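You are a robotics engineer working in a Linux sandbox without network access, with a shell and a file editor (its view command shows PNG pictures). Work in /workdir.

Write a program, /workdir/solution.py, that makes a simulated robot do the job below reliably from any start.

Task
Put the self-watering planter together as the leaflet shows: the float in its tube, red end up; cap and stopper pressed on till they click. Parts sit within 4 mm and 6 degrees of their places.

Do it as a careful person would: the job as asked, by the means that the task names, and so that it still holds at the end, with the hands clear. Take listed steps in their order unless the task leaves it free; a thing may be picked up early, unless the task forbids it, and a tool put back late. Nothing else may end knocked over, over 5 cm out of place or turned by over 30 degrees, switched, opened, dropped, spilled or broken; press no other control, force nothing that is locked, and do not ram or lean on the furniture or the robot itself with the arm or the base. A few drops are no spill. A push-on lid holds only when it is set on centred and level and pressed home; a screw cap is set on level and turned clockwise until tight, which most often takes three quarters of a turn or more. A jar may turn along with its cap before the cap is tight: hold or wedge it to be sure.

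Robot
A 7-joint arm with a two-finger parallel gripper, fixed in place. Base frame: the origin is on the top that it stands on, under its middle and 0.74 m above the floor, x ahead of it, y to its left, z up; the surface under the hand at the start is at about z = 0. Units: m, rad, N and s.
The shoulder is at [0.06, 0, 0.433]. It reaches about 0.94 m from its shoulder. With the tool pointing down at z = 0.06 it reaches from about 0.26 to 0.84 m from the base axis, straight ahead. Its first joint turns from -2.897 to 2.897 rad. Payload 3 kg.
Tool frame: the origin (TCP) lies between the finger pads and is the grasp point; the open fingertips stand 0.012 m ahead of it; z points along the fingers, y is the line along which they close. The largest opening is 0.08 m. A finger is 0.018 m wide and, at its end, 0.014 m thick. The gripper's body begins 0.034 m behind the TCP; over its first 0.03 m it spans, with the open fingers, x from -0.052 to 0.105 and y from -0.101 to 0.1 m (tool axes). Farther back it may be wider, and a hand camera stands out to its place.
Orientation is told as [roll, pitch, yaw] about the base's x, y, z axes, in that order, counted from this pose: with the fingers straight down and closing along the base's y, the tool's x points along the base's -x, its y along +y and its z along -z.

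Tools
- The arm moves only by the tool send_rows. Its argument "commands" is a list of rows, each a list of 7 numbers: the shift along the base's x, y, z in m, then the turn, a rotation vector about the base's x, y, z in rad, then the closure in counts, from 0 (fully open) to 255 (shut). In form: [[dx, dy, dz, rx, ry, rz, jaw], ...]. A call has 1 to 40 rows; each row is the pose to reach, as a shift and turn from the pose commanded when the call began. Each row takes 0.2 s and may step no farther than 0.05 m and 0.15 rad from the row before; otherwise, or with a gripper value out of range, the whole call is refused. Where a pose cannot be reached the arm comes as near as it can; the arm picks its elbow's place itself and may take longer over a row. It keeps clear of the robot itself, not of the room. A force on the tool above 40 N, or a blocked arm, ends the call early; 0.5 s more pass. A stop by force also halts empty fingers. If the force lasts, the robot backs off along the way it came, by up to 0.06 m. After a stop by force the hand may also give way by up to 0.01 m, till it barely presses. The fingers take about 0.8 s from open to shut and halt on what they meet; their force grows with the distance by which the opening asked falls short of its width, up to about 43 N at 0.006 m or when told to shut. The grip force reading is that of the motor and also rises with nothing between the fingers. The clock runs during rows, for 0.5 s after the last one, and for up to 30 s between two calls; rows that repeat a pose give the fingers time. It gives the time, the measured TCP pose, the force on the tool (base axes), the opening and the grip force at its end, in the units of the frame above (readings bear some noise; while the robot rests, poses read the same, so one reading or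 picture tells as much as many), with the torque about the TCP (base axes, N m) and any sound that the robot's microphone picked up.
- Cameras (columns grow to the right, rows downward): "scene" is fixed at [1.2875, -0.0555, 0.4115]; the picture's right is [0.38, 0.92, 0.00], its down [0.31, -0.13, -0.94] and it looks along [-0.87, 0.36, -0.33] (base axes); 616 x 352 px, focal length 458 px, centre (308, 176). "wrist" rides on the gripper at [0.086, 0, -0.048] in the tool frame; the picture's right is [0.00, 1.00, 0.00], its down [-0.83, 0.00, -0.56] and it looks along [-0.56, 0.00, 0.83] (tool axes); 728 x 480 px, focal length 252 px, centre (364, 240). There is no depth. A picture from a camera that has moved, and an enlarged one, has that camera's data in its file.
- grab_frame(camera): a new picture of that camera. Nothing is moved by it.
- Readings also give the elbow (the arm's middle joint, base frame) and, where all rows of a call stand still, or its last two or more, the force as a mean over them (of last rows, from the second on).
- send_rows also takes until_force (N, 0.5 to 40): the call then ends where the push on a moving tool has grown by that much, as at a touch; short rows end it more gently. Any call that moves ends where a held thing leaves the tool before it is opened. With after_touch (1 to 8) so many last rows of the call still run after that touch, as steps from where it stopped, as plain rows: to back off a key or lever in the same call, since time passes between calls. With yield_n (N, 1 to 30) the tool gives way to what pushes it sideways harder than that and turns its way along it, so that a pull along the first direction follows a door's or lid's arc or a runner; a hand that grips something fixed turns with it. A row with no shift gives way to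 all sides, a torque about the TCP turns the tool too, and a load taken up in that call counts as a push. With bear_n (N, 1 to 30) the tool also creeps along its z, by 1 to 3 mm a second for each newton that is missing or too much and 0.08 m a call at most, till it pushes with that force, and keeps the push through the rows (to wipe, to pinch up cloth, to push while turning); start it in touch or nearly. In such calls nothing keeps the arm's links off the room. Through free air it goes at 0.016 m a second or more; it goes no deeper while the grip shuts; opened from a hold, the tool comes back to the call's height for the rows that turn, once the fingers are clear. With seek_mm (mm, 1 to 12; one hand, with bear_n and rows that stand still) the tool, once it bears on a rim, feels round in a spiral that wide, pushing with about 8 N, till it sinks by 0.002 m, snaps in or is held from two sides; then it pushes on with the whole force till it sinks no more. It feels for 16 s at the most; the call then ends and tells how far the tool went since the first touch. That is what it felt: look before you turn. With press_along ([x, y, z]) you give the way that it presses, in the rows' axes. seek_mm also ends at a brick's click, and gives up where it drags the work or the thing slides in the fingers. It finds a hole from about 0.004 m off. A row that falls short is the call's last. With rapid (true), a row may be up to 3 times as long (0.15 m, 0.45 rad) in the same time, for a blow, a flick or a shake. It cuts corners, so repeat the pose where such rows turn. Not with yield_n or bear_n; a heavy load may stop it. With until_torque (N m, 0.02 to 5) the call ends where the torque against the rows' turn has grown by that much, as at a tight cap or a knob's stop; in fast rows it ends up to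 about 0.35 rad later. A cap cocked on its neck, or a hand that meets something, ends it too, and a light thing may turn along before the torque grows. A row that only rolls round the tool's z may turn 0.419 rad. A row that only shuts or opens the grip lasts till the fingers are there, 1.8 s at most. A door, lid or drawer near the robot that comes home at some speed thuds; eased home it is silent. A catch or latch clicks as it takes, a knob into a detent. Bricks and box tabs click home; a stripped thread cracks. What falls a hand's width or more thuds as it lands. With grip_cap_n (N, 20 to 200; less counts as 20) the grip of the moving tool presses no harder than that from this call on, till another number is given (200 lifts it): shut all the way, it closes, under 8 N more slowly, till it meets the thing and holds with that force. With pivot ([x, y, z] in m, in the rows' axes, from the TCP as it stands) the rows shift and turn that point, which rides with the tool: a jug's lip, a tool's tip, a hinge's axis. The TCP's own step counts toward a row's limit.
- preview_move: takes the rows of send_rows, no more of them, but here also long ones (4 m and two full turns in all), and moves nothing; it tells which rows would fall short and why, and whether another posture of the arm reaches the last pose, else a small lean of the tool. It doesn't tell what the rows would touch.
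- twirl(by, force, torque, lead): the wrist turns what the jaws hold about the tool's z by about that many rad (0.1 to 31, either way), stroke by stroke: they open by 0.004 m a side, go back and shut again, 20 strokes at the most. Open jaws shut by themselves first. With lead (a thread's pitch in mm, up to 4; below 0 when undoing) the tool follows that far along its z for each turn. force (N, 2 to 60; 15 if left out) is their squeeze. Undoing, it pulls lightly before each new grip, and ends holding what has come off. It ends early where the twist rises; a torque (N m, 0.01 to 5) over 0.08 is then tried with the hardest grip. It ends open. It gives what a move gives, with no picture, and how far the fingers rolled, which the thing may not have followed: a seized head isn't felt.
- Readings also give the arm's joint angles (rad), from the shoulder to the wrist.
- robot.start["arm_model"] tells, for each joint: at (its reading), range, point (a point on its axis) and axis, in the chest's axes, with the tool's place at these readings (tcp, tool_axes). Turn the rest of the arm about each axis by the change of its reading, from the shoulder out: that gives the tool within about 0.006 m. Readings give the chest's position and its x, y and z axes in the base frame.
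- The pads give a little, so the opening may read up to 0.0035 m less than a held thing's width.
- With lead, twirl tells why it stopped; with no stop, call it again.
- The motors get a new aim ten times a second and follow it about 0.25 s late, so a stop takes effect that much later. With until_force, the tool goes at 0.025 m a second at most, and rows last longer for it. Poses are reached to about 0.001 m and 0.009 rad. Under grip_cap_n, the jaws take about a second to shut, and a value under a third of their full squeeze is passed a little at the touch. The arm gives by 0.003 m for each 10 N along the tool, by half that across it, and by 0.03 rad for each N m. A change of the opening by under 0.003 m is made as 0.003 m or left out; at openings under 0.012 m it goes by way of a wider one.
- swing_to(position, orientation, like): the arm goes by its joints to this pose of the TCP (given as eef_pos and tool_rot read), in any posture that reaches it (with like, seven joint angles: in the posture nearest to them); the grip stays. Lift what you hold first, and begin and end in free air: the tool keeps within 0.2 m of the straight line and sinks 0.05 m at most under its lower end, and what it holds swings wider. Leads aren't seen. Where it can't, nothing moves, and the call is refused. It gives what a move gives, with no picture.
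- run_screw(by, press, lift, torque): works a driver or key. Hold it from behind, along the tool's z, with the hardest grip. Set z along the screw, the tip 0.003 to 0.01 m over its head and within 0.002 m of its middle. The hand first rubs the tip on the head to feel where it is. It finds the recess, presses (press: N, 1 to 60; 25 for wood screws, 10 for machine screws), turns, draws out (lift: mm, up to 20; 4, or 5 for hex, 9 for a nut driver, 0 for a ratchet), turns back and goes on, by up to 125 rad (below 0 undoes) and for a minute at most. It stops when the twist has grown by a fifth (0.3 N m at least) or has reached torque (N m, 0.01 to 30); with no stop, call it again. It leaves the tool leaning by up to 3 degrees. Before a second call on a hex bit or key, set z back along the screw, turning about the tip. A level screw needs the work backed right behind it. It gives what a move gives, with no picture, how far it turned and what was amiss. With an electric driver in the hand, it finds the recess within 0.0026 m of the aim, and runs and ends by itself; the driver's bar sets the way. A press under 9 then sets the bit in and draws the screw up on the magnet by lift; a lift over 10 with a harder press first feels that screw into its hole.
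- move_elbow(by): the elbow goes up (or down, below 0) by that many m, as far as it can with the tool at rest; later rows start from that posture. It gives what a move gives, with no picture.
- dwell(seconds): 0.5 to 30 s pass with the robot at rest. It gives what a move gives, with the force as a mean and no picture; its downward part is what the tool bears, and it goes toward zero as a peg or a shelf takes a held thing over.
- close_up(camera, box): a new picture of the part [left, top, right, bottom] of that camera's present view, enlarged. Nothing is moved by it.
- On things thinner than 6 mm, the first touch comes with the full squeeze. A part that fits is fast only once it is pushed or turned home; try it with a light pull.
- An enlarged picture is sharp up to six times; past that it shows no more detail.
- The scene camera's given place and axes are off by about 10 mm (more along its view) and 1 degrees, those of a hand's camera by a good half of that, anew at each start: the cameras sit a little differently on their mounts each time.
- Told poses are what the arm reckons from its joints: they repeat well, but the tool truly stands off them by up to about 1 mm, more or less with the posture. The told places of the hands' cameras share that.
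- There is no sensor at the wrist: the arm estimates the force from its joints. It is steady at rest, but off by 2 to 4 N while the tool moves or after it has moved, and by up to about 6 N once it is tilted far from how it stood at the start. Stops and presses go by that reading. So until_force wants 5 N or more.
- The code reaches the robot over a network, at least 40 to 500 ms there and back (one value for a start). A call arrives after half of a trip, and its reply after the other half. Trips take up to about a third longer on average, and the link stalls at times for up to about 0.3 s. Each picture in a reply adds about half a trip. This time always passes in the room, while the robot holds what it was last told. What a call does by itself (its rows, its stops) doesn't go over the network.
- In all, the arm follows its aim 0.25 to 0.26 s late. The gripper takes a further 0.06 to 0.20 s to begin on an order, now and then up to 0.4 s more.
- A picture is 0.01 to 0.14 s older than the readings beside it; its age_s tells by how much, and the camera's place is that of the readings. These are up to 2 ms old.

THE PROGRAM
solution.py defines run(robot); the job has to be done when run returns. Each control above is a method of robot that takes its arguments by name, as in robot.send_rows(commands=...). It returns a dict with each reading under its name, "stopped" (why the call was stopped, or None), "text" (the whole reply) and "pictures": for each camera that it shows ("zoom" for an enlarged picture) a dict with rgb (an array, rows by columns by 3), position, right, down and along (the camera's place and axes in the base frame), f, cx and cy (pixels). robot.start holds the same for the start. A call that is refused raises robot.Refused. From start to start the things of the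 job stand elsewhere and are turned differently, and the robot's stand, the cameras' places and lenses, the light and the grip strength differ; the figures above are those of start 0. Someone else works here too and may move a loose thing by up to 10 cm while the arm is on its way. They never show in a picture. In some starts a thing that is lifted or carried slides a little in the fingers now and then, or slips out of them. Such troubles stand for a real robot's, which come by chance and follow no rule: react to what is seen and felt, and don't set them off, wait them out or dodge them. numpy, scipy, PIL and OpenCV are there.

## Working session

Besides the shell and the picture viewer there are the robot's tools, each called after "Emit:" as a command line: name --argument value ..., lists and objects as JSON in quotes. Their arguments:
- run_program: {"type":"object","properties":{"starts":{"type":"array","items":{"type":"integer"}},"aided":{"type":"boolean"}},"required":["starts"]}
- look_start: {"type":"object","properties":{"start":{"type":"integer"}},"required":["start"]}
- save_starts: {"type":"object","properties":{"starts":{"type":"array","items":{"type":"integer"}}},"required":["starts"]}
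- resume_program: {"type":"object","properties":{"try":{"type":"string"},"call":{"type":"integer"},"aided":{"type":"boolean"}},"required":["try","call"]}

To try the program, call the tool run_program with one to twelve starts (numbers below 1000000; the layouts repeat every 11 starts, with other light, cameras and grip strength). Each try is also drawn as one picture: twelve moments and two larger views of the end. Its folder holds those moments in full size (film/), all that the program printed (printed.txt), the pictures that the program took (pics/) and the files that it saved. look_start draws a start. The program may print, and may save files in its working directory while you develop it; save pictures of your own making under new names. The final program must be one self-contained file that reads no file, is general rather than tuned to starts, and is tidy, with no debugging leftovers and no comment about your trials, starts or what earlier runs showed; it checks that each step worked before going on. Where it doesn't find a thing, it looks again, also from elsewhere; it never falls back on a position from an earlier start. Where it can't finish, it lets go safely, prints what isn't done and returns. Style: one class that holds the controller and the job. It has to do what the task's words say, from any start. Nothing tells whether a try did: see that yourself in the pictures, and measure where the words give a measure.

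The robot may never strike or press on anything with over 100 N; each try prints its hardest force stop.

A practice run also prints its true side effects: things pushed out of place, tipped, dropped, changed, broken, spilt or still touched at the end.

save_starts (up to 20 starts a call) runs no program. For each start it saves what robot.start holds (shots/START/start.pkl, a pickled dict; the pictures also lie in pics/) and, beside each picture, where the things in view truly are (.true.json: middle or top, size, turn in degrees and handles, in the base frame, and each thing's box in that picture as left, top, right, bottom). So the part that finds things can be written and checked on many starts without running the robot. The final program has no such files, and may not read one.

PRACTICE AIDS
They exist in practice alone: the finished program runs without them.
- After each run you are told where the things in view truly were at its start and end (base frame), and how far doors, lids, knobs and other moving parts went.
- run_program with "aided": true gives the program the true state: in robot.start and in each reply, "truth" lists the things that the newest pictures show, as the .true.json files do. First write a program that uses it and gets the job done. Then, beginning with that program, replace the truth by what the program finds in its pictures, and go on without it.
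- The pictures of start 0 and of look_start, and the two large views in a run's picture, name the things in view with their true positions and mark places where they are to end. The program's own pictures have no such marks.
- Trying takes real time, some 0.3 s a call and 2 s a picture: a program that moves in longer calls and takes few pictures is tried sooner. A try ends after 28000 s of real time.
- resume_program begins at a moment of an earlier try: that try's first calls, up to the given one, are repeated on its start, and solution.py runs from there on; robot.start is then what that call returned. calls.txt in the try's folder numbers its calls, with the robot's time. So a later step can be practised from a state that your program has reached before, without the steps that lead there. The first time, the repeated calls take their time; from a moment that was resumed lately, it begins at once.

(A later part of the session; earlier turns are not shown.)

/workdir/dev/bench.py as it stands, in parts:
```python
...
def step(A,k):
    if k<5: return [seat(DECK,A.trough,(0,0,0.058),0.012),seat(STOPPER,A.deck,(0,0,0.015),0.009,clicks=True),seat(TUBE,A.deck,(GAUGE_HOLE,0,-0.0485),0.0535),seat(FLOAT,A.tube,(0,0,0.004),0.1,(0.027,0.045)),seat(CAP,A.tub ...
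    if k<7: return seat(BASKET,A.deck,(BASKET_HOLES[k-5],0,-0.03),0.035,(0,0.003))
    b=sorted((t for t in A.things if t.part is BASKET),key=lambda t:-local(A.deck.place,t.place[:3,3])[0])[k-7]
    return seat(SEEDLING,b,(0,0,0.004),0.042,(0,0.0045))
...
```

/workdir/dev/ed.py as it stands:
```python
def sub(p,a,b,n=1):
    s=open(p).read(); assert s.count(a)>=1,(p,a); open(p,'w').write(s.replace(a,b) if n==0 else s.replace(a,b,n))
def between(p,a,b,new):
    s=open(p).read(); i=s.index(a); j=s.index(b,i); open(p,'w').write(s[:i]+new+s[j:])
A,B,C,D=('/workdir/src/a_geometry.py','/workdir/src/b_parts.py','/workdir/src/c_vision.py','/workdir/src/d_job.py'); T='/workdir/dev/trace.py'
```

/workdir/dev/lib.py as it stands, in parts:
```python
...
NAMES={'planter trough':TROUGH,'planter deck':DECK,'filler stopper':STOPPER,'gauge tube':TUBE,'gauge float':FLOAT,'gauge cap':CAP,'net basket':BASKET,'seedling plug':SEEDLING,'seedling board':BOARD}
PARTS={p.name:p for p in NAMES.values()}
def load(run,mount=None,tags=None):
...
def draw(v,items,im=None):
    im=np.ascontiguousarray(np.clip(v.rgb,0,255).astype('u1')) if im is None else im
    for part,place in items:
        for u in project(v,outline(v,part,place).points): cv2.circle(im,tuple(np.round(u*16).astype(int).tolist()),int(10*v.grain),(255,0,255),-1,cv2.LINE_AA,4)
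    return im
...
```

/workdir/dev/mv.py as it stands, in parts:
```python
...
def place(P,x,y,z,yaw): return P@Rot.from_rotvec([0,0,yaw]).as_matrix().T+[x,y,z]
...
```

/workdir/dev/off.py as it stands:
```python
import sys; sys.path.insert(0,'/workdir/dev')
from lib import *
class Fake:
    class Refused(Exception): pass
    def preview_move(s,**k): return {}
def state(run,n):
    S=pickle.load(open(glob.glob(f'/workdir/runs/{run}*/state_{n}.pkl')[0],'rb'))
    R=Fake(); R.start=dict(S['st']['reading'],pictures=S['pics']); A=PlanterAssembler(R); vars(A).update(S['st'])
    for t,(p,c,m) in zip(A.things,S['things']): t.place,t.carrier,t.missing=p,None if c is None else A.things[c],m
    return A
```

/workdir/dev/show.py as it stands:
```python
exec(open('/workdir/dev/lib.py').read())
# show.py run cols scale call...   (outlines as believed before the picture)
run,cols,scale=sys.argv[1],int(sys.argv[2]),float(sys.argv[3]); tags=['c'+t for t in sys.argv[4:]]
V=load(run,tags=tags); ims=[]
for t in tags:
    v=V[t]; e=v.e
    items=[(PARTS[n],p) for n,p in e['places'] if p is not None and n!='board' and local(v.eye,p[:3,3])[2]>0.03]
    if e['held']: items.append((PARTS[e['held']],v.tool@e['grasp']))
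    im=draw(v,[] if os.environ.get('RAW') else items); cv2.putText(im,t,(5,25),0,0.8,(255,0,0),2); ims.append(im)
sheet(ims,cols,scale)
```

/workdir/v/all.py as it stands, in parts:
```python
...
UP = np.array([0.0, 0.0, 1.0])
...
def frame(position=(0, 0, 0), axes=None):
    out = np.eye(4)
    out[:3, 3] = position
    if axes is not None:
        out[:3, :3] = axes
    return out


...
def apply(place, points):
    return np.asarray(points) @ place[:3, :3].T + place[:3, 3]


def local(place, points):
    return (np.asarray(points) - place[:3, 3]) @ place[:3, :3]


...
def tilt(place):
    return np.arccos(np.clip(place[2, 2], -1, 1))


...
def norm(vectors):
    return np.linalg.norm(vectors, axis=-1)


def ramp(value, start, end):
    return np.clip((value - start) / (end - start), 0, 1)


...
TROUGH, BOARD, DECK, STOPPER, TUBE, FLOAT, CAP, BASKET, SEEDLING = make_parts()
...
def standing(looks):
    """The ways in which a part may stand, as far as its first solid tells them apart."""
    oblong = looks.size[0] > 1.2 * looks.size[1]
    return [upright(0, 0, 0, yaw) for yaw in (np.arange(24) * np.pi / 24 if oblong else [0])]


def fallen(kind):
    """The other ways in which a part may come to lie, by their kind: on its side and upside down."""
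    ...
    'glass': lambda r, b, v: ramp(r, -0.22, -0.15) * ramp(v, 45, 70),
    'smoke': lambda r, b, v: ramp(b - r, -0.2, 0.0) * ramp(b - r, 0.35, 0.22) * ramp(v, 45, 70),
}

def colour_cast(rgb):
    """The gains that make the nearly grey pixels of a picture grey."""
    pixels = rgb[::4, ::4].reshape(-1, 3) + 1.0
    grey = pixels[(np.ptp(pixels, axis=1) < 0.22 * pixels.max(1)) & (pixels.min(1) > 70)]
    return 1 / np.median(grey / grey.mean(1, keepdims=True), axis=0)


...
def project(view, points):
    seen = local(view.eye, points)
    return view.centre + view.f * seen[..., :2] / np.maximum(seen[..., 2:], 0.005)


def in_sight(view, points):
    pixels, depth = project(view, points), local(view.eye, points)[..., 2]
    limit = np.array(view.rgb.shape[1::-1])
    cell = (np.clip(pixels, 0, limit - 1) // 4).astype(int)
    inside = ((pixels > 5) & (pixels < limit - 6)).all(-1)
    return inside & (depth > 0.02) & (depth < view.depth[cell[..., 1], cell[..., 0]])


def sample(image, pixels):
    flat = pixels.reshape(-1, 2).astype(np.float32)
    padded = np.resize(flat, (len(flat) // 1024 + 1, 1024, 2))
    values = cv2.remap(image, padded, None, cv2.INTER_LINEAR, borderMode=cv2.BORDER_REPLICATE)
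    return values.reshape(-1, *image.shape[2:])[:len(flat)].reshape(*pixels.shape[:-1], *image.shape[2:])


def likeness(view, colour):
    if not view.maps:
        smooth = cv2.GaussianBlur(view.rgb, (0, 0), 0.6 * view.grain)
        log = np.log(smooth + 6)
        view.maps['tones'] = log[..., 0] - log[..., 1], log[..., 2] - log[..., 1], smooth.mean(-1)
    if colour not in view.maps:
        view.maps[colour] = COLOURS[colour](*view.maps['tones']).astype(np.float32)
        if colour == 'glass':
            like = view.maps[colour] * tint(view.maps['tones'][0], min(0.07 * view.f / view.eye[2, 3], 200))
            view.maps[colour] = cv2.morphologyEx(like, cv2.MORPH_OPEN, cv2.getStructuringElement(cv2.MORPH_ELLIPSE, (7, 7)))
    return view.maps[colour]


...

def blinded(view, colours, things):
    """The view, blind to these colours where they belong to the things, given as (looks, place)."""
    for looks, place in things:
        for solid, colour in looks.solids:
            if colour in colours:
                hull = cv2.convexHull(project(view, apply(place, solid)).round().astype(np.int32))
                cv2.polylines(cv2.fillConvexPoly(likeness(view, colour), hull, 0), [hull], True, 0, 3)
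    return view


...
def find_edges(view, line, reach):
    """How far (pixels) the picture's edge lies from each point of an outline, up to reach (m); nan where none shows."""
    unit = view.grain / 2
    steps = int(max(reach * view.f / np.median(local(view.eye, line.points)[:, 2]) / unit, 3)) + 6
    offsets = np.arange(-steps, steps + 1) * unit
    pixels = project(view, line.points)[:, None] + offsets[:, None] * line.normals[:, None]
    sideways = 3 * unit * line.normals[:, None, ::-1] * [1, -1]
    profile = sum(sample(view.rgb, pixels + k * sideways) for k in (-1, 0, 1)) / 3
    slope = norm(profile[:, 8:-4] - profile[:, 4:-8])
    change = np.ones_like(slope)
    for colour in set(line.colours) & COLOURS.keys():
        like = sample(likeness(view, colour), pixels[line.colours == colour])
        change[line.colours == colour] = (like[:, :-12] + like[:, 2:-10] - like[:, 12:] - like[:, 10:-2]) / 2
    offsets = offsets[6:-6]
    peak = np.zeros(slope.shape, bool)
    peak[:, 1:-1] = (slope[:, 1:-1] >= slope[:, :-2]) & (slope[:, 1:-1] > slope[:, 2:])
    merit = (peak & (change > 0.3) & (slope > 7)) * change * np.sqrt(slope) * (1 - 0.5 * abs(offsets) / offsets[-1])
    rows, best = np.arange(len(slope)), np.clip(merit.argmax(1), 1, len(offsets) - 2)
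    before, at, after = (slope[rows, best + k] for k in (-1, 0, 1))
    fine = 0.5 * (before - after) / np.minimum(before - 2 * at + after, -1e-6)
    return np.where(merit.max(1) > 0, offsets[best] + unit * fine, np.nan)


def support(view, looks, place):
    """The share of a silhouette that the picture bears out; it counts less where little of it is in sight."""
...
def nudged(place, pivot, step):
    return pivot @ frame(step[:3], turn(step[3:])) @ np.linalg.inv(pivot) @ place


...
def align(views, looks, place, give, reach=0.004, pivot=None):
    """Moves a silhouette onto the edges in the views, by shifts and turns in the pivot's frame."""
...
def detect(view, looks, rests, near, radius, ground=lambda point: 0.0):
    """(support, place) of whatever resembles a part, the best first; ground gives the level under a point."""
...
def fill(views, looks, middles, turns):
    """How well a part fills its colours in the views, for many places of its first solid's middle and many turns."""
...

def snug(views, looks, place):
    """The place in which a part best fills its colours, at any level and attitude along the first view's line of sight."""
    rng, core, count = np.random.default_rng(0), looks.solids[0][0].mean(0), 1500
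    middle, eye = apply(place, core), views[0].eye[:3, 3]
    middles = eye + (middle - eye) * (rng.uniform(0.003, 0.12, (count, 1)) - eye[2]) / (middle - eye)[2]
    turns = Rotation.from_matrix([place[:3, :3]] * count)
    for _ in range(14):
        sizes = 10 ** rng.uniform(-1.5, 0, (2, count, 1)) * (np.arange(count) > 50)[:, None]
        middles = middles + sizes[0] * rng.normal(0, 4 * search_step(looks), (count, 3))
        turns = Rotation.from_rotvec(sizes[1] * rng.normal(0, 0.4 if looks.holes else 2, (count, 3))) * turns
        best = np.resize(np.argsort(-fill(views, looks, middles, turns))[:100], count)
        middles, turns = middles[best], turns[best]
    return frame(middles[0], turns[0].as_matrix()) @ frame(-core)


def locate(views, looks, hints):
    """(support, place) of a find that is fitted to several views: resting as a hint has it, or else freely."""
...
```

```bash
cd /workdir; cat > dev/t31.py <<'E'
from off import *
import collections
cases=[]
for d in sorted(glob.glob('/workdir/runs/0*')):
    run=os.path.basename(d)
    if run<'015' or run=='029_start10' or not os.path.exists(d+'/log.pkl'): continue
    L=pickle.load(open(d+'/log.pkl','rb'))
    tags=[e['tag'] for e in L if e.get('held') and 'zoom' in e['pics']]
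    if not tags: continue
    V=load(run,tags=tags)
    for t in tags:
        v=V[t]; e=v.e; kind=PARTS[e['held']]; place=v.tool@e['grasp']
        T=[x for x in e['truth'] if NAMES.get(x['name']) is kind]
        if not T: continue
        c=apply(place,kind.middle); tr=min(T,key=lambda x:norm(c-x['centre']))
        if norm(c-tr['centre'])>0.0025 or tr['tilt']>1.5: continue
        if sum(x[2] is kind for x in cases)>=11 and run<'028': continue
        cases.append((run+t,v,kind,place))
def fitload(v,kind,place,give,margin):
    tool=v.tool; forward=np.cross(tool[:3,1],place[:3,2]); forward/=norm(forward)
    pivot=frame(tool[:3,3],np.stack([forward,np.cross(place[:3,2],forward),place[:3,2]],1))
    give=(*give,0.03*bool(kind.symmetry))
    near=align([v],kind,place,give,0.003,pivot); wide=align([v],kind,place,np.multiply(give,margin[1]),0.012,pivot)
    return near if support(v,kind,wide)<support(v,kind,near)+margin[0] else wide
for name,give,margin in eval(sys.argv[1]):
    R=collections.defaultdict(lambda:collections.defaultdict(list))
    for tag,v,kind,true in cases:
        tool=v.tool; forward=np.cross(tool[:3,1],true[:3,2]); forward/=norm(forward)
        pivot=frame(tool[:3,3],np.stack([forward,np.cross(true[:3,2],forward),true[:3,2]],1))
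        for pn,st in (('0',(0,0,0,0,0,0)),('up4',(0,0,.004,0,0,0)),('up9',(0,0,.009,0,0,0)),('sw',(0,0,.002,0,.1,0)),('sw-',(0,0,.002,0,-.1,0)),('fw',(.003,0,0,0,0,0))):
            f=fitload(v,kind,nudged(true,pivot,np.array(st,float)),give,margin)
            d=f[:3,3]-true[:3,3]; R[kind.name][pn].append((norm(d[:2])*1e3,abs(d[2])*1e3))
    print(name,give,margin)
    for k,r in R.items(): print('  %-9s n%2d'%(k,len(r['0'])),' | '.join('%s %.1f/%.1f z%.1f'%(pn,np.mean(x,0)[0],np.max(x,0)[0],np.mean(x,0)[1]) for pn,x in r.items()),flush=True)
E
cd dev; time python3 t31.py "[('old',(.002,.0005,.002,0,.03),(.05,1)),('a',(.0006,.0003,.002,0,.02),(.1,1)),('b',(.0004,.0003,.001,0,.01),(.1,3)),('c',(.0003,.0002,.0007,0,.006),(.15,4))]"
```

```text
old (0.002, 0.0005, 0.002, 0, 0.03) (0.05, 1)
  deck      n15 0 0.7/2.5 z0.4 | up4 0.8/2.5 z0.5 | up9 0.7/2.5 z0.6 | sw 0.8/2.5 z0.4 | sw- 0.7/2.5 z0.5 | fw 0.7/2.5 z0.4
  stopper   n13 0 1.9/4.6 z0.8 | up4 1.8/4.4 z0.8 | up9 1.3/3.3 z0.6 | sw 1.6/2.8 z0.8 | sw- 2.4/4.2 z0.9 | fw 2.9/5.6 z1.0
  tube      n15 0 2.4/15.9 z0.7 | up4 1.6/7.2 z1.4 | up9 1.3/3.0 z2.8 | sw 6.2/20.2 z1.5 | sw- 3.0/20.8 z0.6 | fw 2.3/15.9 z0.7
  cap       n15 0 1.0/1.9 z0.6 | up4 1.0/2.0 z0.6 | up9 1.1/2.3 z0.6 | sw 1.3/2.6 z0.7 | sw- 1.1/2.0 z0.7 | fw 1.0/1.8 z0.7
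  basket    n25 0 0.9/2.2 z0.5 | up4 1.1/3.2 z0.7 | up9 1.1/2.7 z0.7 | sw 1.3/3.0 z1.0 | sw- 1.3/4.2 z0.8 | fw 1.0/3.4 z0.7
  seedling  n15 0 1.1/2.2 z0.7 | up4 1.2/2.1 z0.9 | up9 1.0/2.1 z1.0 | sw 1.7/3.7 z0.9 | sw- 1.6/5.0 z0.9 | fw 1.2/2.2 z0.6
  float     n23 0 1.8/3.8 z0.9 | up4 1.7/4.6 z0.9 | up9 2.1/4.7 z5.6 | sw 2.4/6.3 z1.1 | sw- 4.1/9.5 z0.8 | fw 2.3/4.8 z1.4
a (0.0006, 0.0003, 0.002, 0, 0.02) (0.1, 1)
  deck      n15 0 0.5/2.0 z0.4 | up4 0.5/2.2 z0.5 | up9 0.6/2.3 z0.9 | sw 0.7/2.1 z0.4 | sw- 0.7/2.4 z1.2 | fw 0.9/2.1 z0.4
  stopper   n13 0 0.4/1.8 z0.4 | up4 0.4/1.3 z0.4 | up9 0.9/1.8 z0.4 | sw 2.4/2.9 z0.8 | sw- 2.8/3.7 z0.7 | fw 3.0/3.5 z0.9
  tube      n15 0 2.3/15.6 z0.6 | up4 1.7/9.4 z1.4 | up9 1.4/5.0 z1.7 | sw 5.1/8.1 z1.3 | sw- 3.7/20.3 z0.7 | fw 2.4/15.6 z0.9
  cap       n15 0 0.7/1.4 z0.5 | up4 0.7/1.5 z0.5 | up9 1.2/2.0 z0.6 | sw 1.6/2.3 z0.7 | sw- 1.7/2.6 z0.8 | fw 2.6/3.1 z1.2
  basket    n25 0 0.7/2.0 z0.5 | up4 0.9/2.9 z0.7 | up9 0.9/2.1 z0.7 | sw 2.3/4.7 z1.3 | sw- 2.3/5.0 z1.5 | fw 1.9/3.3 z0.8
  seedling  n15 0 0.9/2.1 z0.8 | up4 0.9/2.0 z0.7 | up9 1.0/2.0 z0.8 | sw 2.2/5.4 z0.9 | sw- 2.1/4.0 z0.7 | fw 2.2/4.1 z0.6
  float     n23 0 1.4/3.8 z0.7 | up4 1.4/3.0 z0.8 | up9 1.3/3.1 z5.1 | sw 4.2/8.5 z0.9 | sw- 5.8/9.3 z1.0 | fw 2.4/4.4 z1.5
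b (0.0004, 0.0003, 0.001, 0, 0.01) (0.1, 3)
  deck      n15 0 0.6/1.9 z0.5 | up4 0.6/2.6 z0.7 | up9 0.8/2.7 z0.5 | sw 0.9/2.6 z0.4 | sw- 0.7/2.7 z0.6 | fw 0.8/2.6 z0.3
  stopper   n13 0 0.9/2.2 z0.6 | up4 1.0/2.1 z0.6 | up9 1.7/3.0 z0.6 | sw 2.0/2.8 z0.5 | sw- 3.3/5.1 z0.9 | fw 2.8/4.2 z0.9
  tube      n15 0 1.9/15.9 z0.6 | up4 1.1/2.0 z1.1 | up9 1.4/7.1 z2.6 | sw 6.6/9.0 z1.6 | sw- 3.0/20.9 z0.6 | fw 2.4/16.1 z0.9
  cap       n15 0 0.6/1.4 z0.5 | up4 0.8/1.5 z0.6 | up9 1.1/2.3 z0.6 | sw 1.9/2.5 z0.8 | sw- 1.8/2.4 z0.7 | fw 2.2/2.8 z1.1
  basket    n25 0 0.8/2.3 z0.6 | up4 1.2/4.2 z1.0 | up9 1.1/3.5 z0.7 | sw 1.4/3.2 z1.0 | sw- 1.5/4.8 z1.1 | fw 1.2/2.8 z0.6
  seedling  n15 0 0.8/2.2 z0.7 | up4 0.9/2.4 z1.1 | up9 1.0/2.2 z1.1 | sw 1.8/5.8 z1.0 | sw- 1.6/6.1 z0.8 | fw 2.6/3.9 z0.6
  float     n23 0 0.9/3.1 z0.6 | up4 1.4/3.3 z1.1 | up9 1.0/2.3 z4.7 | sw 2.9/8.6 z1.1 | sw- 5.3/8.9 z0.9 | fw 2.5/3.8 z1.5
c (0.0003, 0.0002, 0.0007, 0, 0.006) (0.15, 4)
  deck      n15 0 0.5/2.6 z0.4 | up4 0.7/2.6 z0.9 | up9 0.8/2.6 z0.5 | sw 0.9/2.6 z0.3 | sw- 0.8/2.6 z0.9 | fw 0.8/2.6 z0.4
  stopper   n13 0 1.1/2.8 z0.6 | up4 1.2/2.9 z0.7 | up9 1.8/4.0 z0.6 | sw 2.1/2.9 z0.7 | sw- 2.9/4.3 z0.8 | fw 3.0/5.3 z0.9
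  tube      n15 0 1.5/15.8 z0.5 | up4 1.1/2.0 z1.2 | up9 1.0/2.2 z2.5 | sw 7.4/9.3 z1.7 | sw- 3.5/20.8 z0.7 | fw 2.5/15.9 z0.9
  cap       n15 0 0.4/1.0 z0.5 | up4 0.7/1.2 z0.5 | up9 1.1/2.2 z0.6 | sw 1.6/2.8 z0.7 | sw- 1.8/2.3 z0.6 | fw 2.1/2.9 z1.0
  basket    n25 0 0.7/2.3 z0.5 | up4 0.9/2.3 z0.7 | up9 1.1/3.3 z0.7 | sw 1.6/5.0 z1.0 | sw- 1.8/5.1 z1.2 | fw 1.6/4.0 z1.1
  seedling  n15 0 0.7/2.2 z0.7 | up4 0.7/1.9 z1.7 | up9 1.1/2.2 z1.2 | sw 1.7/5.9 z0.9 | sw- 2.1/6.8 z0.9 | fw 1.6/3.1 z0.7
  float     n23 0 0.8/2.4 z0.6 | up4 1.4/3.4 z1.3 | up9 1.0/2.3 z4.8 | sw 4.1/8.6 z1.2 | sw- 4.7/8.8 z1.0 | fw 2.7/3.3 z1.3
real	1m28.417s
user	1m26.244s
sys	0m1.812s
```

```bash
cd /workdir; RAW=1 python3 dev/show.py 030_start10 3 0.6 143 146 149; cp v/a.png v/b1.png; RAW=1 python3 dev/show.py 030_start6 3 0.6 131 134 137; cp v/a.png v/b2.png; RAW=1 python3 dev/show.py 029_start6 3 0.6 110 113 116;cp v/a.png v/b3.png; grep -E "^(locate|find )" runs/029_start*/trace.txt runs/030_start*/trace.txt runs/027*/trace.txt | grep -B1 tube | cut -c1-170 | head -70; python3 -c "
import cv2,numpy as np
r=lambda n:cv2.imread('/workdir/v/%s.png'%n)
cv2.imwrite('/workdir/v/a.png',np.vstack([r('b1'),r('b2'),r('b3')]))"
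```

```text
runs/029_start0/trace.txt:locate 3 2 0.3 [0.656 0.214 0.086] 148
runs/029_start0/trace.txt:find #272 11.1s (True, 'tube@[0.645 0.235 0.06 ] err[ 0.5 -0.4 -0.8] tilt3.3/0')
--
runs/029_start10/trace.txt:locate 3 4 0.2 [0.626 0.24  0.024] 86
runs/029_start10/trace.txt:find #176 14.2s (True, 'tube@[0.58  0.245 0.053] err[-3.9  0.6 -3.6] tilt29.4/34')
--
runs/029_start10/trace.txt:locate 3 4 0.73 [0.492 0.093 0.052] 0
runs/029_start10/trace.txt:find #279 5.8s (True, 'tube@[0.492 0.093 0.052] err[-1.  -0.2  0. ] tilt0.0/0')
--
runs/029_start10/trace.txt:locate 3 3 0.74 [0.501 0.092 0.052] 0
runs/029_start10/trace.txt:find #379 5.3s (True, 'tube@[0.501 0.092 0.052] err[-1.3 -0.4  0. ] tilt0.0/0')
--
runs/029_start10/trace.txt:locate 3 3 0.67 [0.498 0.092 0.052] 0
runs/029_start10/trace.txt:find #479 5.0s (True, 'tube@[0.498 0.092 0.052] err[-1.3 -0.   0. ] tilt0.0/0')
--
runs/029_start10/trace.txt:locate 3 4 0.73 [0.497 0.092 0.052] 0
runs/029_start10/trace.txt:find #579 5.4s (True, 'tube@[0.497 0.092 0.052] err[-2.  -0.1  0. ] tilt0.0/0')
--
runs/029_start10/trace.txt:locate 3 5 0.78 [0.498 0.092 0.052] 0
runs/029_start10/trace.txt:find #679 5.2s (True, 'tube@[0.498 0.092 0.052] err[-1.7  0.5  0. ] tilt0.0/0')
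--
runs/029_start10/trace.txt:locate 3 4 0.73 [0.499 0.092 0.052] 0
runs/029_start10/trace.txt:find #779 5.9s (True, 'tube@[0.499 0.092 0.052] err[-1.4 -0.3  0. ] tilt0.0/0')
--
runs/029_start10/trace.txt:locate 3 4 0.77 [0.495 0.092 0.052] 0
runs/029_start10/trace.txt:find #879 5.6s (True, 'tube@[0.495 0.092 0.052] err[-0.9  0.2  0. ] tilt0.0/0')
--
runs/029_start10/trace.txt:locate 3 4 0.73 [0.497 0.092 0.052] 0
runs/029_start10/trace.txt:find #979 5.8s (True, 'tube@[0.497 0.092 0.052] err[-1.3  0.4  0. ] tilt0.0/0')
--
runs/029_start6/trace.txt:locate 3 6 0.62 [0.371 0.286 0.078] 86
runs/029_start6/trace.txt:find #116 2.6s (True, 'tube@[0.371 0.286 0.078] err[-2.  -0.8  3.1] tilt85.9/90')
runs/029_start6/trace.txt:locate 3 8 0.66 [0.365 0.287 0.078] 86
runs/029_start6/trace.txt:find #135 2.5s (True, 'tube@[0.365 0.287 0.078] err[-8.1  0.1  3.1] tilt85.9/90')
--
runs/030_start10/trace.txt:locate 3 1 0.17 [0.577 0.268 0.052] 0
runs/030_start10/trace.txt:find #185 16.9s (True, 'tube@[0.582 0.236 0.061] err[-0.4 -2.5  2.8] tilt26.9/32')
--
runs/030_start10/trace.txt:locate 3 1 0.32 [0.574 0.253 0.106] 156
runs/030_start10/trace.txt:find #241 18.6s (True, 'tube@[0.581 0.242 0.054] err[-1.4  3.3 -4.2] tilt22.2/32')
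--
runs/030_start10/trace.txt:locate 3 1 0.13 [0.679 0.239 0.024] 86
runs/030_start10/trace.txt:find #291 15.7s (True, 'tube@[0.58  0.238 0.052] err[-2.4 -0.9 -6. ] tilt0.0/32')
--
runs/030_start10/trace.txt:locate 3 1 0.25 [0.744 0.518 0.043] 135
runs/030_start10/trace.txt:find #342 15.3s (True, 'tube@[0.578 0.239 0.057] err[-3.6  0.4 -1.4] tilt153.1/32')
runs/030_start10/trace.txt:locate 3 10 0.75 [0.531 0.089 0.015] 86
runs/030_start10/trace.txt:find #372 3.5s (True, 'tube@[0.531 0.089 0.015] err[-1.4 -0.9  0.2] tilt85.9/86')
runs/030_start10/trace.txt:locate 3 4 0.62 [0.533 0.081 0.052] 0
runs/030_start10/trace.txt:find #475 4.0s (True, 'tube@[0.533 0.081 0.052] err[-1.2 -0.6  0. ] tilt0.0/0')
--
runs/030_start6/trace.txt:locate 3 2 0.22 [0.435 0.239 0.015] 86
runs/030_start6/trace.txt:find #167 15.7s (True, 'tube@[0.372 0.293 0.062] err[ -4.6   0.9 -13.3] tilt85.1/90')
--
runs/027_start8/trace.txt:find #109 3.3s (True, 'deck@[0.169 0.301 0.012] err[ 0.8 -0.2 -0.2] dyaw0.4 tilt0.0/0')
runs/027_start8/trace.txt:find #192 11.4s (False, 'tube@[0.219 0.552 0.141] err[-63.2 165.8 126.1] tilt0.4/86')
runs/027_start8/trace.txt:find #231 11.4s (False, 'tube@[0.219 0.552 0.141] err[-63.2 165.8 126.1] tilt0.4/86')
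```

View /workdir/v/a.png

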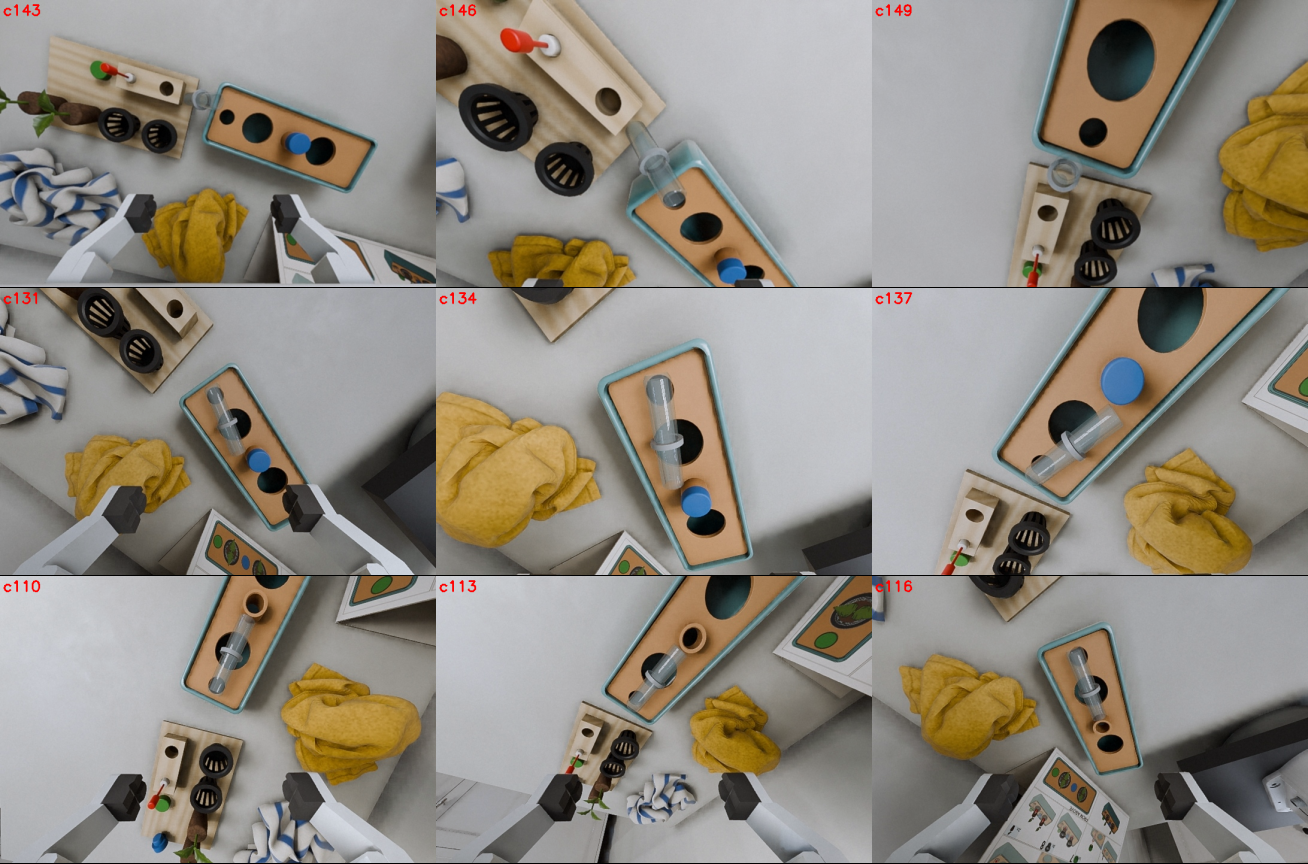

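```bash
cd /workdir; cat > dev/t32.py <<'E'
from off import *
ims=[]
for run,tags in (('030_start10',('c143','c146','c149')),('030_start6',('c131','c134','c137')),('030_start10',('c366','c369','c372')),('027_start8',('c168','c186','c192'))):
    V=load(run,tags=tags)
    for t in tags:
        v=V[t]; T=[x for x in v.truth if x['name']=='gauge tube']
        if not T: ims.append(np.zeros((300,300,3),'u1')); continue
        if t==tags[0]: print(T)
        u=project(v,np.array(T[0]['centre'])); r=int(0.065*v.f/local(v.eye,T[0]['centre'])[2])
        im=cv2.getRectSubPix(np.clip(v.rgb,0,255).astype('u1'),(2*r,2*r),tuple(map(float,u))); ims.append(cv2.resize(im,(300,300),interpolation=cv2.INTER_CUBIC))
cv2.imwrite('/workdir/v/a.png',np.vstack([np.hstack(ims[i:i+6]) for i in (0,6)])[:,:,::-1])
E
cd dev; python3 t32.py
```

```text
[{'name': 'gauge tube', 'centre': [0.582, 0.239, 0.058], 'size': [0.031, 0.029, 0.104], 'yaw': 0.0, 'tilt': 32, 'foot_top_z': [0.005, 0.111]}]
[{'name': 'gauge tube', 'centre': [0.377, 0.292, 0.075], 'size': [0.031, 0.029, 0.104], 'yaw': 67.0, 'tilt': 90, 'foot_top_z': [0.056, 0.094]}]
[{'name': 'gauge tube', 'centre': [0.532, 0.09, 0.015], 'size': [0.031, 0.029, 0.104], 'yaw': -78.0, 'tilt': 86, 'foot_top_z': [-0.009, 0.038]}]
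[{'name': 'gauge tube', 'centre': [0.282, 0.386, 0.015], 'size': [0.031, 0.029, 0.104], 'yaw': 75.0, 'tilt': 86, 'foot_top_z': [-0.009, 0.038]}]
```

View /workdir/v/a.png

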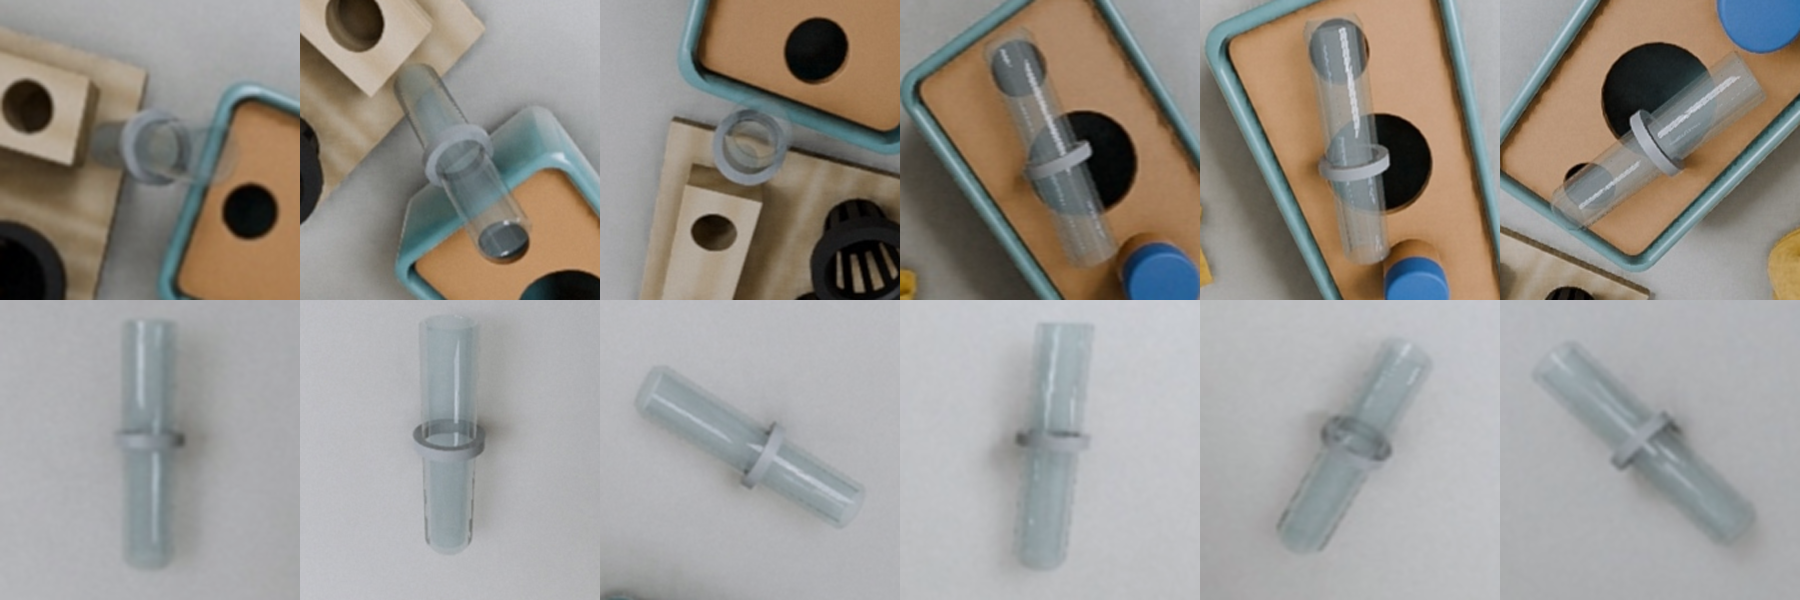

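```bash
cd /workdir; cat > dev/t33.py <<'E'
from off import *
G=TUBE.astray[0]
# sample colour pairs across the true silhouette, to fit haze
P=[]
for run,tags,hint in (('030_start6',('c131','c134','c137'),None),('030_start10',('c366','c369','c372'),None),('027_start8',('c168','c186','c192'),None),('029_start6',('c110','c113','c116'),None)):
    V=load(run,tags=tags)
    for t in tags:
        v=V[t]; T=[x for x in v.truth if x['name']=='gauge tube'][0]; c=np.array(T['centre'])
        best=None
        for a in np.radians(T['yaw'])+np.arange(4)*np.pi/2:
            ax=np.array([np.cos(a),np.sin(a),0]); side=np.cross(ax,c-v.eye[:3,3]); side/=norm(side)
            pts=lambda r:np.array([c+z*ax+s*r*side for z in (-.042,-.032,-.022,-.012,.016,.024,.032,.042) for s in (-1,1)])
            sm=cv2.GaussianBlur(v.rgb,(0,0),0.8*v.grain)
            i,o=sample(sm,project(v,pts(.0075))),sample(sm,project(v,pts(.014)))
            sc=np.median((o[:,0]-o[:,2])-(i[:,0]-i[:,2]))
            if best is None or sc>best[0]: best=(sc,i,o,a)
        print(run,t,np.degrees(best[3]).round(),'out',best[2][[0,5,10,15]].round().tolist(),'in',best[1][[0,5,10,15]].round().tolist()); P.append(best[1:3])
I=np.vstack([p[0] for p in P]); O=np.vstack([p[1] for p in P])
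for k in range(3):
    a=np.polyfit(O[:,k],I[:,k],1); print(k,1-a[0],a[1]/(1-a[0]))
E
cd dev; python3 t33.py
```

```text
030_start6 c131 157.0 out [[145.0, 107.0, 69.0], [166.0, 130.0, 99.0], [127.0, 90.0, 51.0], [157.0, 117.0, 79.0]] in [[78.0, 80.0, 77.0], [133.0, 123.0, 111.0], [80.0, 85.0, 84.0], [137.0, 131.0, 125.0]]
030_start6 c134 337.0 out [[185.0, 141.0, 102.0], [160.0, 115.0, 72.0], [195.0, 157.0, 126.0], [170.0, 130.0, 91.0]] in [[152.0, 145.0, 136.0], [121.0, 118.0, 106.0], [162.0, 153.0, 141.0], [95.0, 101.0, 101.0]]
030_start6 c137 337.0 out [[176.0, 136.0, 102.0], [148.0, 108.0, 68.0], [184.0, 149.0, 120.0], [168.0, 129.0, 96.0]] in [[147.0, 138.0, 126.0], [110.0, 117.0, 115.0], [113.0, 113.0, 107.0], [140.0, 132.0, 121.0]]
030_start10 c366 192.0 out [[159.0, 160.0, 162.0], [145.0, 154.0, 156.0], [124.0, 133.0, 134.0], [173.0, 174.0, 176.0]] in [[149.0, 150.0, 148.0], [135.0, 147.0, 151.0], [136.0, 148.0, 151.0], [172.0, 172.0, 175.0]]
030_start10 c369 192.0 out [[175.0, 176.0, 179.0], [161.0, 169.0, 173.0], [139.0, 148.0, 149.0], [183.0, 184.0, 187.0]] in [[168.0, 168.0, 169.0], [147.0, 159.0, 163.0], [172.0, 182.0, 189.0], [181.0, 183.0, 185.0]]
030_start10 c372 192.0 out [[181.0, 183.0, 185.0], [146.0, 154.0, 158.0], [138.0, 146.0, 147.0], [182.0, 182.0, 185.0]] in [[174.0, 175.0, 178.0], [151.0, 160.0, 166.0], [156.0, 168.0, 174.0], [178.0, 179.0, 182.0]]
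027_start8 c168 165.0 out [[156.0, 170.0, 174.0], [194.0, 196.0, 198.0], [174.0, 176.0, 176.0], [154.0, 167.0, 170.0]] in [[166.0, 178.0, 184.0], [181.0, 186.0, 190.0], [162.0, 164.0, 164.0], [146.0, 158.0, 160.0]]
027_start8 c186 165.0 out [[152.0, 164.0, 168.0], [176.0, 178.0, 179.0], [172.0, 171.0, 171.0], [138.0, 150.0, 153.0]] in [[157.0, 168.0, 172.0], [160.0, 165.0, 166.0], [160.0, 161.0, 161.0], [136.0, 148.0, 150.0]]
027_start8 c192 165.0 out [[152.0, 166.0, 169.0], [171.0, 172.0, 174.0], [170.0, 171.0, 173.0], [138.0, 147.0, 151.0]] in [[155.0, 168.0, 172.0], [158.0, 162.0, 165.0], [159.0, 161.0, 160.0], [138.0, 151.0, 154.0]]
029_start6 c110 170.0 out [[157.0, 113.0, 72.0], [184.0, 144.0, 108.0], [21.0, 21.0, 19.0], [172.0, 129.0, 90.0]] in [[82.0, 87.0, 86.0], [149.0, 140.0, 126.0], [78.0, 87.0, 88.0], [142.0, 131.0, 122.0]]
029_start6 c113 -10.0 out [[174.0, 131.0, 90.0], [38.0, 54.0, 53.0], [178.0, 138.0, 101.0], [168.0, 124.0, 83.0]] in [[143.0, 129.0, 111.0], [87.0, 97.0, 98.0], [107.0, 103.0, 96.0], [132.0, 121.0, 107.0]]
029_start6 c116 170.0 out [[142.0, 102.0, 61.0], [166.0, 127.0, 92.0], [118.0, 81.0, 48.0], [162.0, 121.0, 83.0]] in [[110.0, 101.0, 89.0], [134.0, 125.0, 114.0], [66.0, 73.0, 68.0], [125.0, 116.0, 109.0]]
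0 0.6618222709719848 130.65858426605112
1 0.5203815602709154 143.66677605629647
2 0.4775562753241154 156.2385315664346
```

```bash
cd /workdir; cp -r src src_031; python3 - <<'E'
exec(open('dev/ed.py').read())
sub(C,'''def blinded(view''','''def veiled(inside, outside):
    """How much colours look like their neighbours seen through the clear tube."""
    seen, expected = (step - 0.7 * step.mean(-1, keepdims=True) for step in (inside - outside, 0.55 * (HAZE - outside)))
    return np.maximum(2 * (seen * expected).sum(-1) / (norm(seen) ** 2 + norm(expected) ** 2 + 10), 0)


def blinded(view''')
sub(C,'''def colour_cast(''','''HAZE = np.array([119, 132, 137])


def colour_cast(''')
sub(C,'''}


HAZE''','''}
HAZE''')
sub(C,'''    offsets = offsets[6:-6]
''','''    glass = line.colours == 'glass'
    change[glass] = veiled(profile[glass, :-12], profile[glass, 12:]) - 0.2
    offsets = offsets[6:-6]
''')
sub(C,'''def snug(views''','''def glass_fill(views, looks, middles, turns):
    """The same for the clear tube: by the veil inside its outline, and by its opaque collar."""
    axes, total = turns.apply(UP), 0
    radius, length = looks.size[1:] / 2
    angles = np.r_[np.tile([1.57, -1.57], 8), -0.6, 0, 0.6, 2.54, 3.14, 3.74][:, None]
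    stations = np.r_[np.repeat([-0.85, -0.65, -0.45, -0.2, 0.3, 0.48, 0.66, 0.85], 2), 1, 1, 1, -1, -1, -1][:, None]
    for view in views:
        sight = unit(middles - view.eye[:3, 3])
        side = unit(np.cross(axes, sight))
        along, front = np.cross(sight, side), np.cross(axes, side)
        outward = np.cos(angles) * along[:, None] + np.sin(angles) * side[:, None]
        radial = unit(outward - (outward * axes[:, None]).sum(-1, keepdims=True) * axes[:, None])
        rim = middles[:, None] + length * stations * axes[:, None] + radius * radial
        inside, outside = (sample(likeness(view, 'smooth'), project(view, rim + step * outward)) for step in (-0.003, 0.002))
        total += np.where(in_sight(view, rim), veiled(inside, outside), 0.4).mean(1)
        band = np.cos(angles[-6:-3] * 1.7) * front[:, None] + np.sin(angles[-6:-3] * 1.7) * side[:, None]
        for level, reach, weight in ((0.004, 0.015, 0.3), (-0.004, radius, -0.1), (0.012, radius, -0.1)):
            points = (middles + level * axes)[:, None] + reach * band
            total += weight * sample(likeness(view, 'neutral'), project(view, points)).mean(1)
    return total


def snug(views''')
sub(C,'''        best = np.resize(np.argsort(-fill(views, looks, middles, turns))[:100], count)''','''        scores = (glass_fill if looks.colour == 'glass' else fill)(views, looks, middles, turns)
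        best = np.resize(np.argsort(-scores)[:100], count)''')
sub(C,'''        smooth = cv2.GaussianBlur(view.rgb, (0, 0), 0.6 * view.grain)''','''        smooth = view.maps['smooth'] = cv2.GaussianBlur(view.rgb, (0, 0), 0.6 * view.grain)''')
sub(C,'''    'smoke':''','''    'neutral': lambda r, b, v: ramp(abs(r + 0.01), 0.06, 0.025) * ramp(abs(b - 0.025), 0.07, 0.035) * ramp(v, 60, 85),
    'smoke':''')
sub(C,'''    unit = view.grain / 2
    steps = int(max(reach * view.f / np.median(local(view.eye, line.points)[:, 2]) / unit, 3)) + 6
    offsets = np.arange(-steps, steps + 1) * unit''','''    pitch = view.grain / 2
    steps = int(max(reach * view.f / np.median(local(view.eye, line.points)[:, 2]) / pitch, 3)) + 6
    offsets = np.arange(-steps, steps + 1) * pitch''')
sub(C,'3 * unit * line','3 * pitch * line'); sub(C,'+ unit * fine','+ pitch * fine')
sub(A,'''def ramp(''','''def unit(vectors):
    return vectors / (norm(vectors)[..., None] + 1e-12)


def ramp(''')
E
cat > dev/t34.py <<'E'
from off import *
G=TUBE.astray[0]; ims=[]
SETS=(('030_start10',('c143','c146','c149')),('030_start10',('c193','c196','c199')),('029_start10',None),('030_start6',('c131','c134','c137')),('029_start6',('c110','c113','c116')),('029_start6',('c129','c132','c135')),('030_start10',('c366','c369','c372')),('027_start8',('c168','c186','c192')),('030_start10',('c469','c472','c475')),('029_start0',None))
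for run,tags in SETS:
    if tags is None:
        tr=open(glob.glob(f'/workdir/runs/{run}*/trace.txt')[0]).read().split('\n'); i=next(i for i,l in enumerate(tr) if l.startswith('STEP') and 'tube' in l)
        j=next(j for j in range(i,len(tr)) if tr[j].startswith('locate')); n=int(next(l for l in tr[j::-1] if l.strip().startswith('#')).split()[0][1:])+1
        tags=tuple('c%d'%(n-k) for k in (6,3,0))
    V=load(run,tags=tags); vs=[V[t] for t in tags if t in V]
    T=[x for x in vs[0].truth if x['name']=='gauge tube'][0]; c=np.array(T['centre'])
    gr=lambda p:0.063*(c[2]>0.07)
    t0=time.time()
    H=sorted((e for rests in (standing(TUBE),*fallen(TUBE)) for e in detect(vs[0],G,rests,c,0.2,gr) if e[0]>0.2),key=lambda e:-e[0])
    print(run,tags,'hints',[(round(q,2),int(norm((apply(p,TUBE.middle)-c)[:2])*1e3)) for q,p in H[:6]])
    H=[h for h in H if norm((apply(h[1],TUBE.middle)-c)[:2])<0.05]
    if not H: continue
    f=snug(vs,G,H[0][1]); q,p=locate(vs,G,[h[1] for h in H])
    for x in (f,p): print('    q%.2f'%np.mean([support(v,G,x) for v in vs]),((apply(x,TUBE.middle)-c)*1e3).round(1),round(np.degrees(tilt(x))),T['tilt'],x[:3,2].round(2),'%.1fs'%(time.time()-t0))
    for v in vs[1:]:
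        u=project(v,c); r=int(0.065*v.f/local(v.eye,c)[2])
        im=cv2.getRectSubPix(draw(v,[(G,p)]),(2*r,2*r),tuple(map(float,u))); ims.append(cv2.resize(im,(260,260),interpolation=cv2.INTER_CUBIC))
while len(ims)%6: ims.append(ims[0]*0)
cv2.imwrite('/workdir/v/a.png',np.vstack([np.hstack(ims[i:i+6]) for i in range(0,len(ims),6)])[:,:,::-1])
E
cd dev; python3 t34.py
```

```text
030_start10 ('c143', 'c146', 'c149') hints [(np.float64(0.62), 7), (np.float64(0.35), 57), (np.float64(0.3), 55)]
    q0.46 [-2.7 -0.9 -0.2] 25 32 [-0.42  0.    0.91] 2.1s
    q0.69 [-0.9 -0.9  1. ] 29 32 [-0.48 -0.02  0.88] 2.1s
030_start10 ('c193', 'c196', 'c199') hints []
029_start10 ('c134', 'c137', 'c140') hints [(np.float64(0.55), 8), (np.float64(0.48), 4), (np.float64(0.39), 11), (np.float64(0.38), 59), (np.float64(0.38), 32), (np.float64(0.34), 30)]
    q0.48 [-2.7 -2.8 -2.6] 34 34 [-0.54  0.11  0.83] 2.1s
    q0.66 [-1.8 -1.1 -0.8] 32 34 [-0.53  0.06  0.85] 2.1s
030_start6 ('c131', 'c134', 'c137') hints [(np.float64(0.5), 4), (np.float64(0.47), 6), (np.float64(0.41), 5), (np.float64(0.39), 242), (np.float64(0.37), 42), (np.float64(0.34), 184)]
    q0.72 [-1.5  0.3 -1.5] 89 90 [-0.93  0.36  0.02] 2.4s
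    q0.76 [-1.7 -0.5  3.2] 86 90 [-0.92  0.38  0.07] 2.4s
029_start6 ('c110', 'c113', 'c116') hints [(np.float64(0.69), 3), (np.float64(0.56), 65), (np.float64(0.54), 50), (np.float64(0.53), 3), (np.float64(0.51), 68), (np.float64(0.48), 42)]
    q0.66 [-2.2  0.6 -3.7] 86 90 [-0.98  0.17  0.07] 2.3s
    q0.83 [-1.3 -0.6  0.4] 91 90 [-0.98  0.19 -0.01] 2.3s
029_start6 ('c129', 'c132', 'c135') hints [(np.float64(0.73), 9), (np.float64(0.66), 7), (np.float64(0.63), 7), (np.float64(0.59), 6), (np.float64(0.45), 47), (np.float64(0.44), 42)]
    q0.66 [-0.7 -1.6 -0.8] 93 90 [-0.98  0.17 -0.04] 2.6s
    q0.80 [-1.7 -1.   1.5] 90 90 [-0.98  0.18 -0.  ] 2.6s
030_start10 ('c366', 'c369', 'c372') hints [(np.float64(0.81), 1), (np.float64(0.71), 1), (np.float64(0.62), 13), (np.float64(0.57), 11), (np.float64(0.5), 12), (np.float64(0.43), 16)]
    q0.69 [-0.9 -0.8 -2.9] 83 86 [-0.99 -0.    0.12] 2.5s
    q0.83 [-1.3 -0.8  0.2] 86 86 [-1.    0.01  0.07] 2.5s
027_start8 ('c168', 'c186', 'c192') hints [(np.float64(0.83), 0), (np.float64(0.75), 2), (np.float64(0.5), 14), (np.float64(0.48), 12)]
    q0.68 [ 0.9 -1.5  1.1] 85 86 [ 1.   -0.04  0.08] 2.2s
    q0.82 [ 0.5 -0.9  0.2] 86 86 [ 1.   -0.03  0.07] 2.2s
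030_start10 ('c469', 'c472', 'c475') hints [(np.float64(0.74), 1), (np.float64(0.45), 15), (np.float64(0.43), 25), (np.float64(0.38), 67), (np.float64(0.36), 68), (np.float64(0.35), 56)]
    q0.58 [-0.5 -0.7  3.9] 1 0 [-0.02  0.    1.  ] 2.4s
    q0.86 [-1.1 -0.6  0.6] 0 0 [ 0. -0.  1.] 2.4s
029_start0 ('c236', 'c239', 'c242') hints [(np.float64(0.71), 0)]
    q0.39 [ 0.3 -0.7 10.2] 0 0 [ 0. -0.  1.] 2.1s
    q0.72 [-0.1 -0.2  8.8] 178 0 [ 0.03  0.01 -1.  ] 2.1s
```

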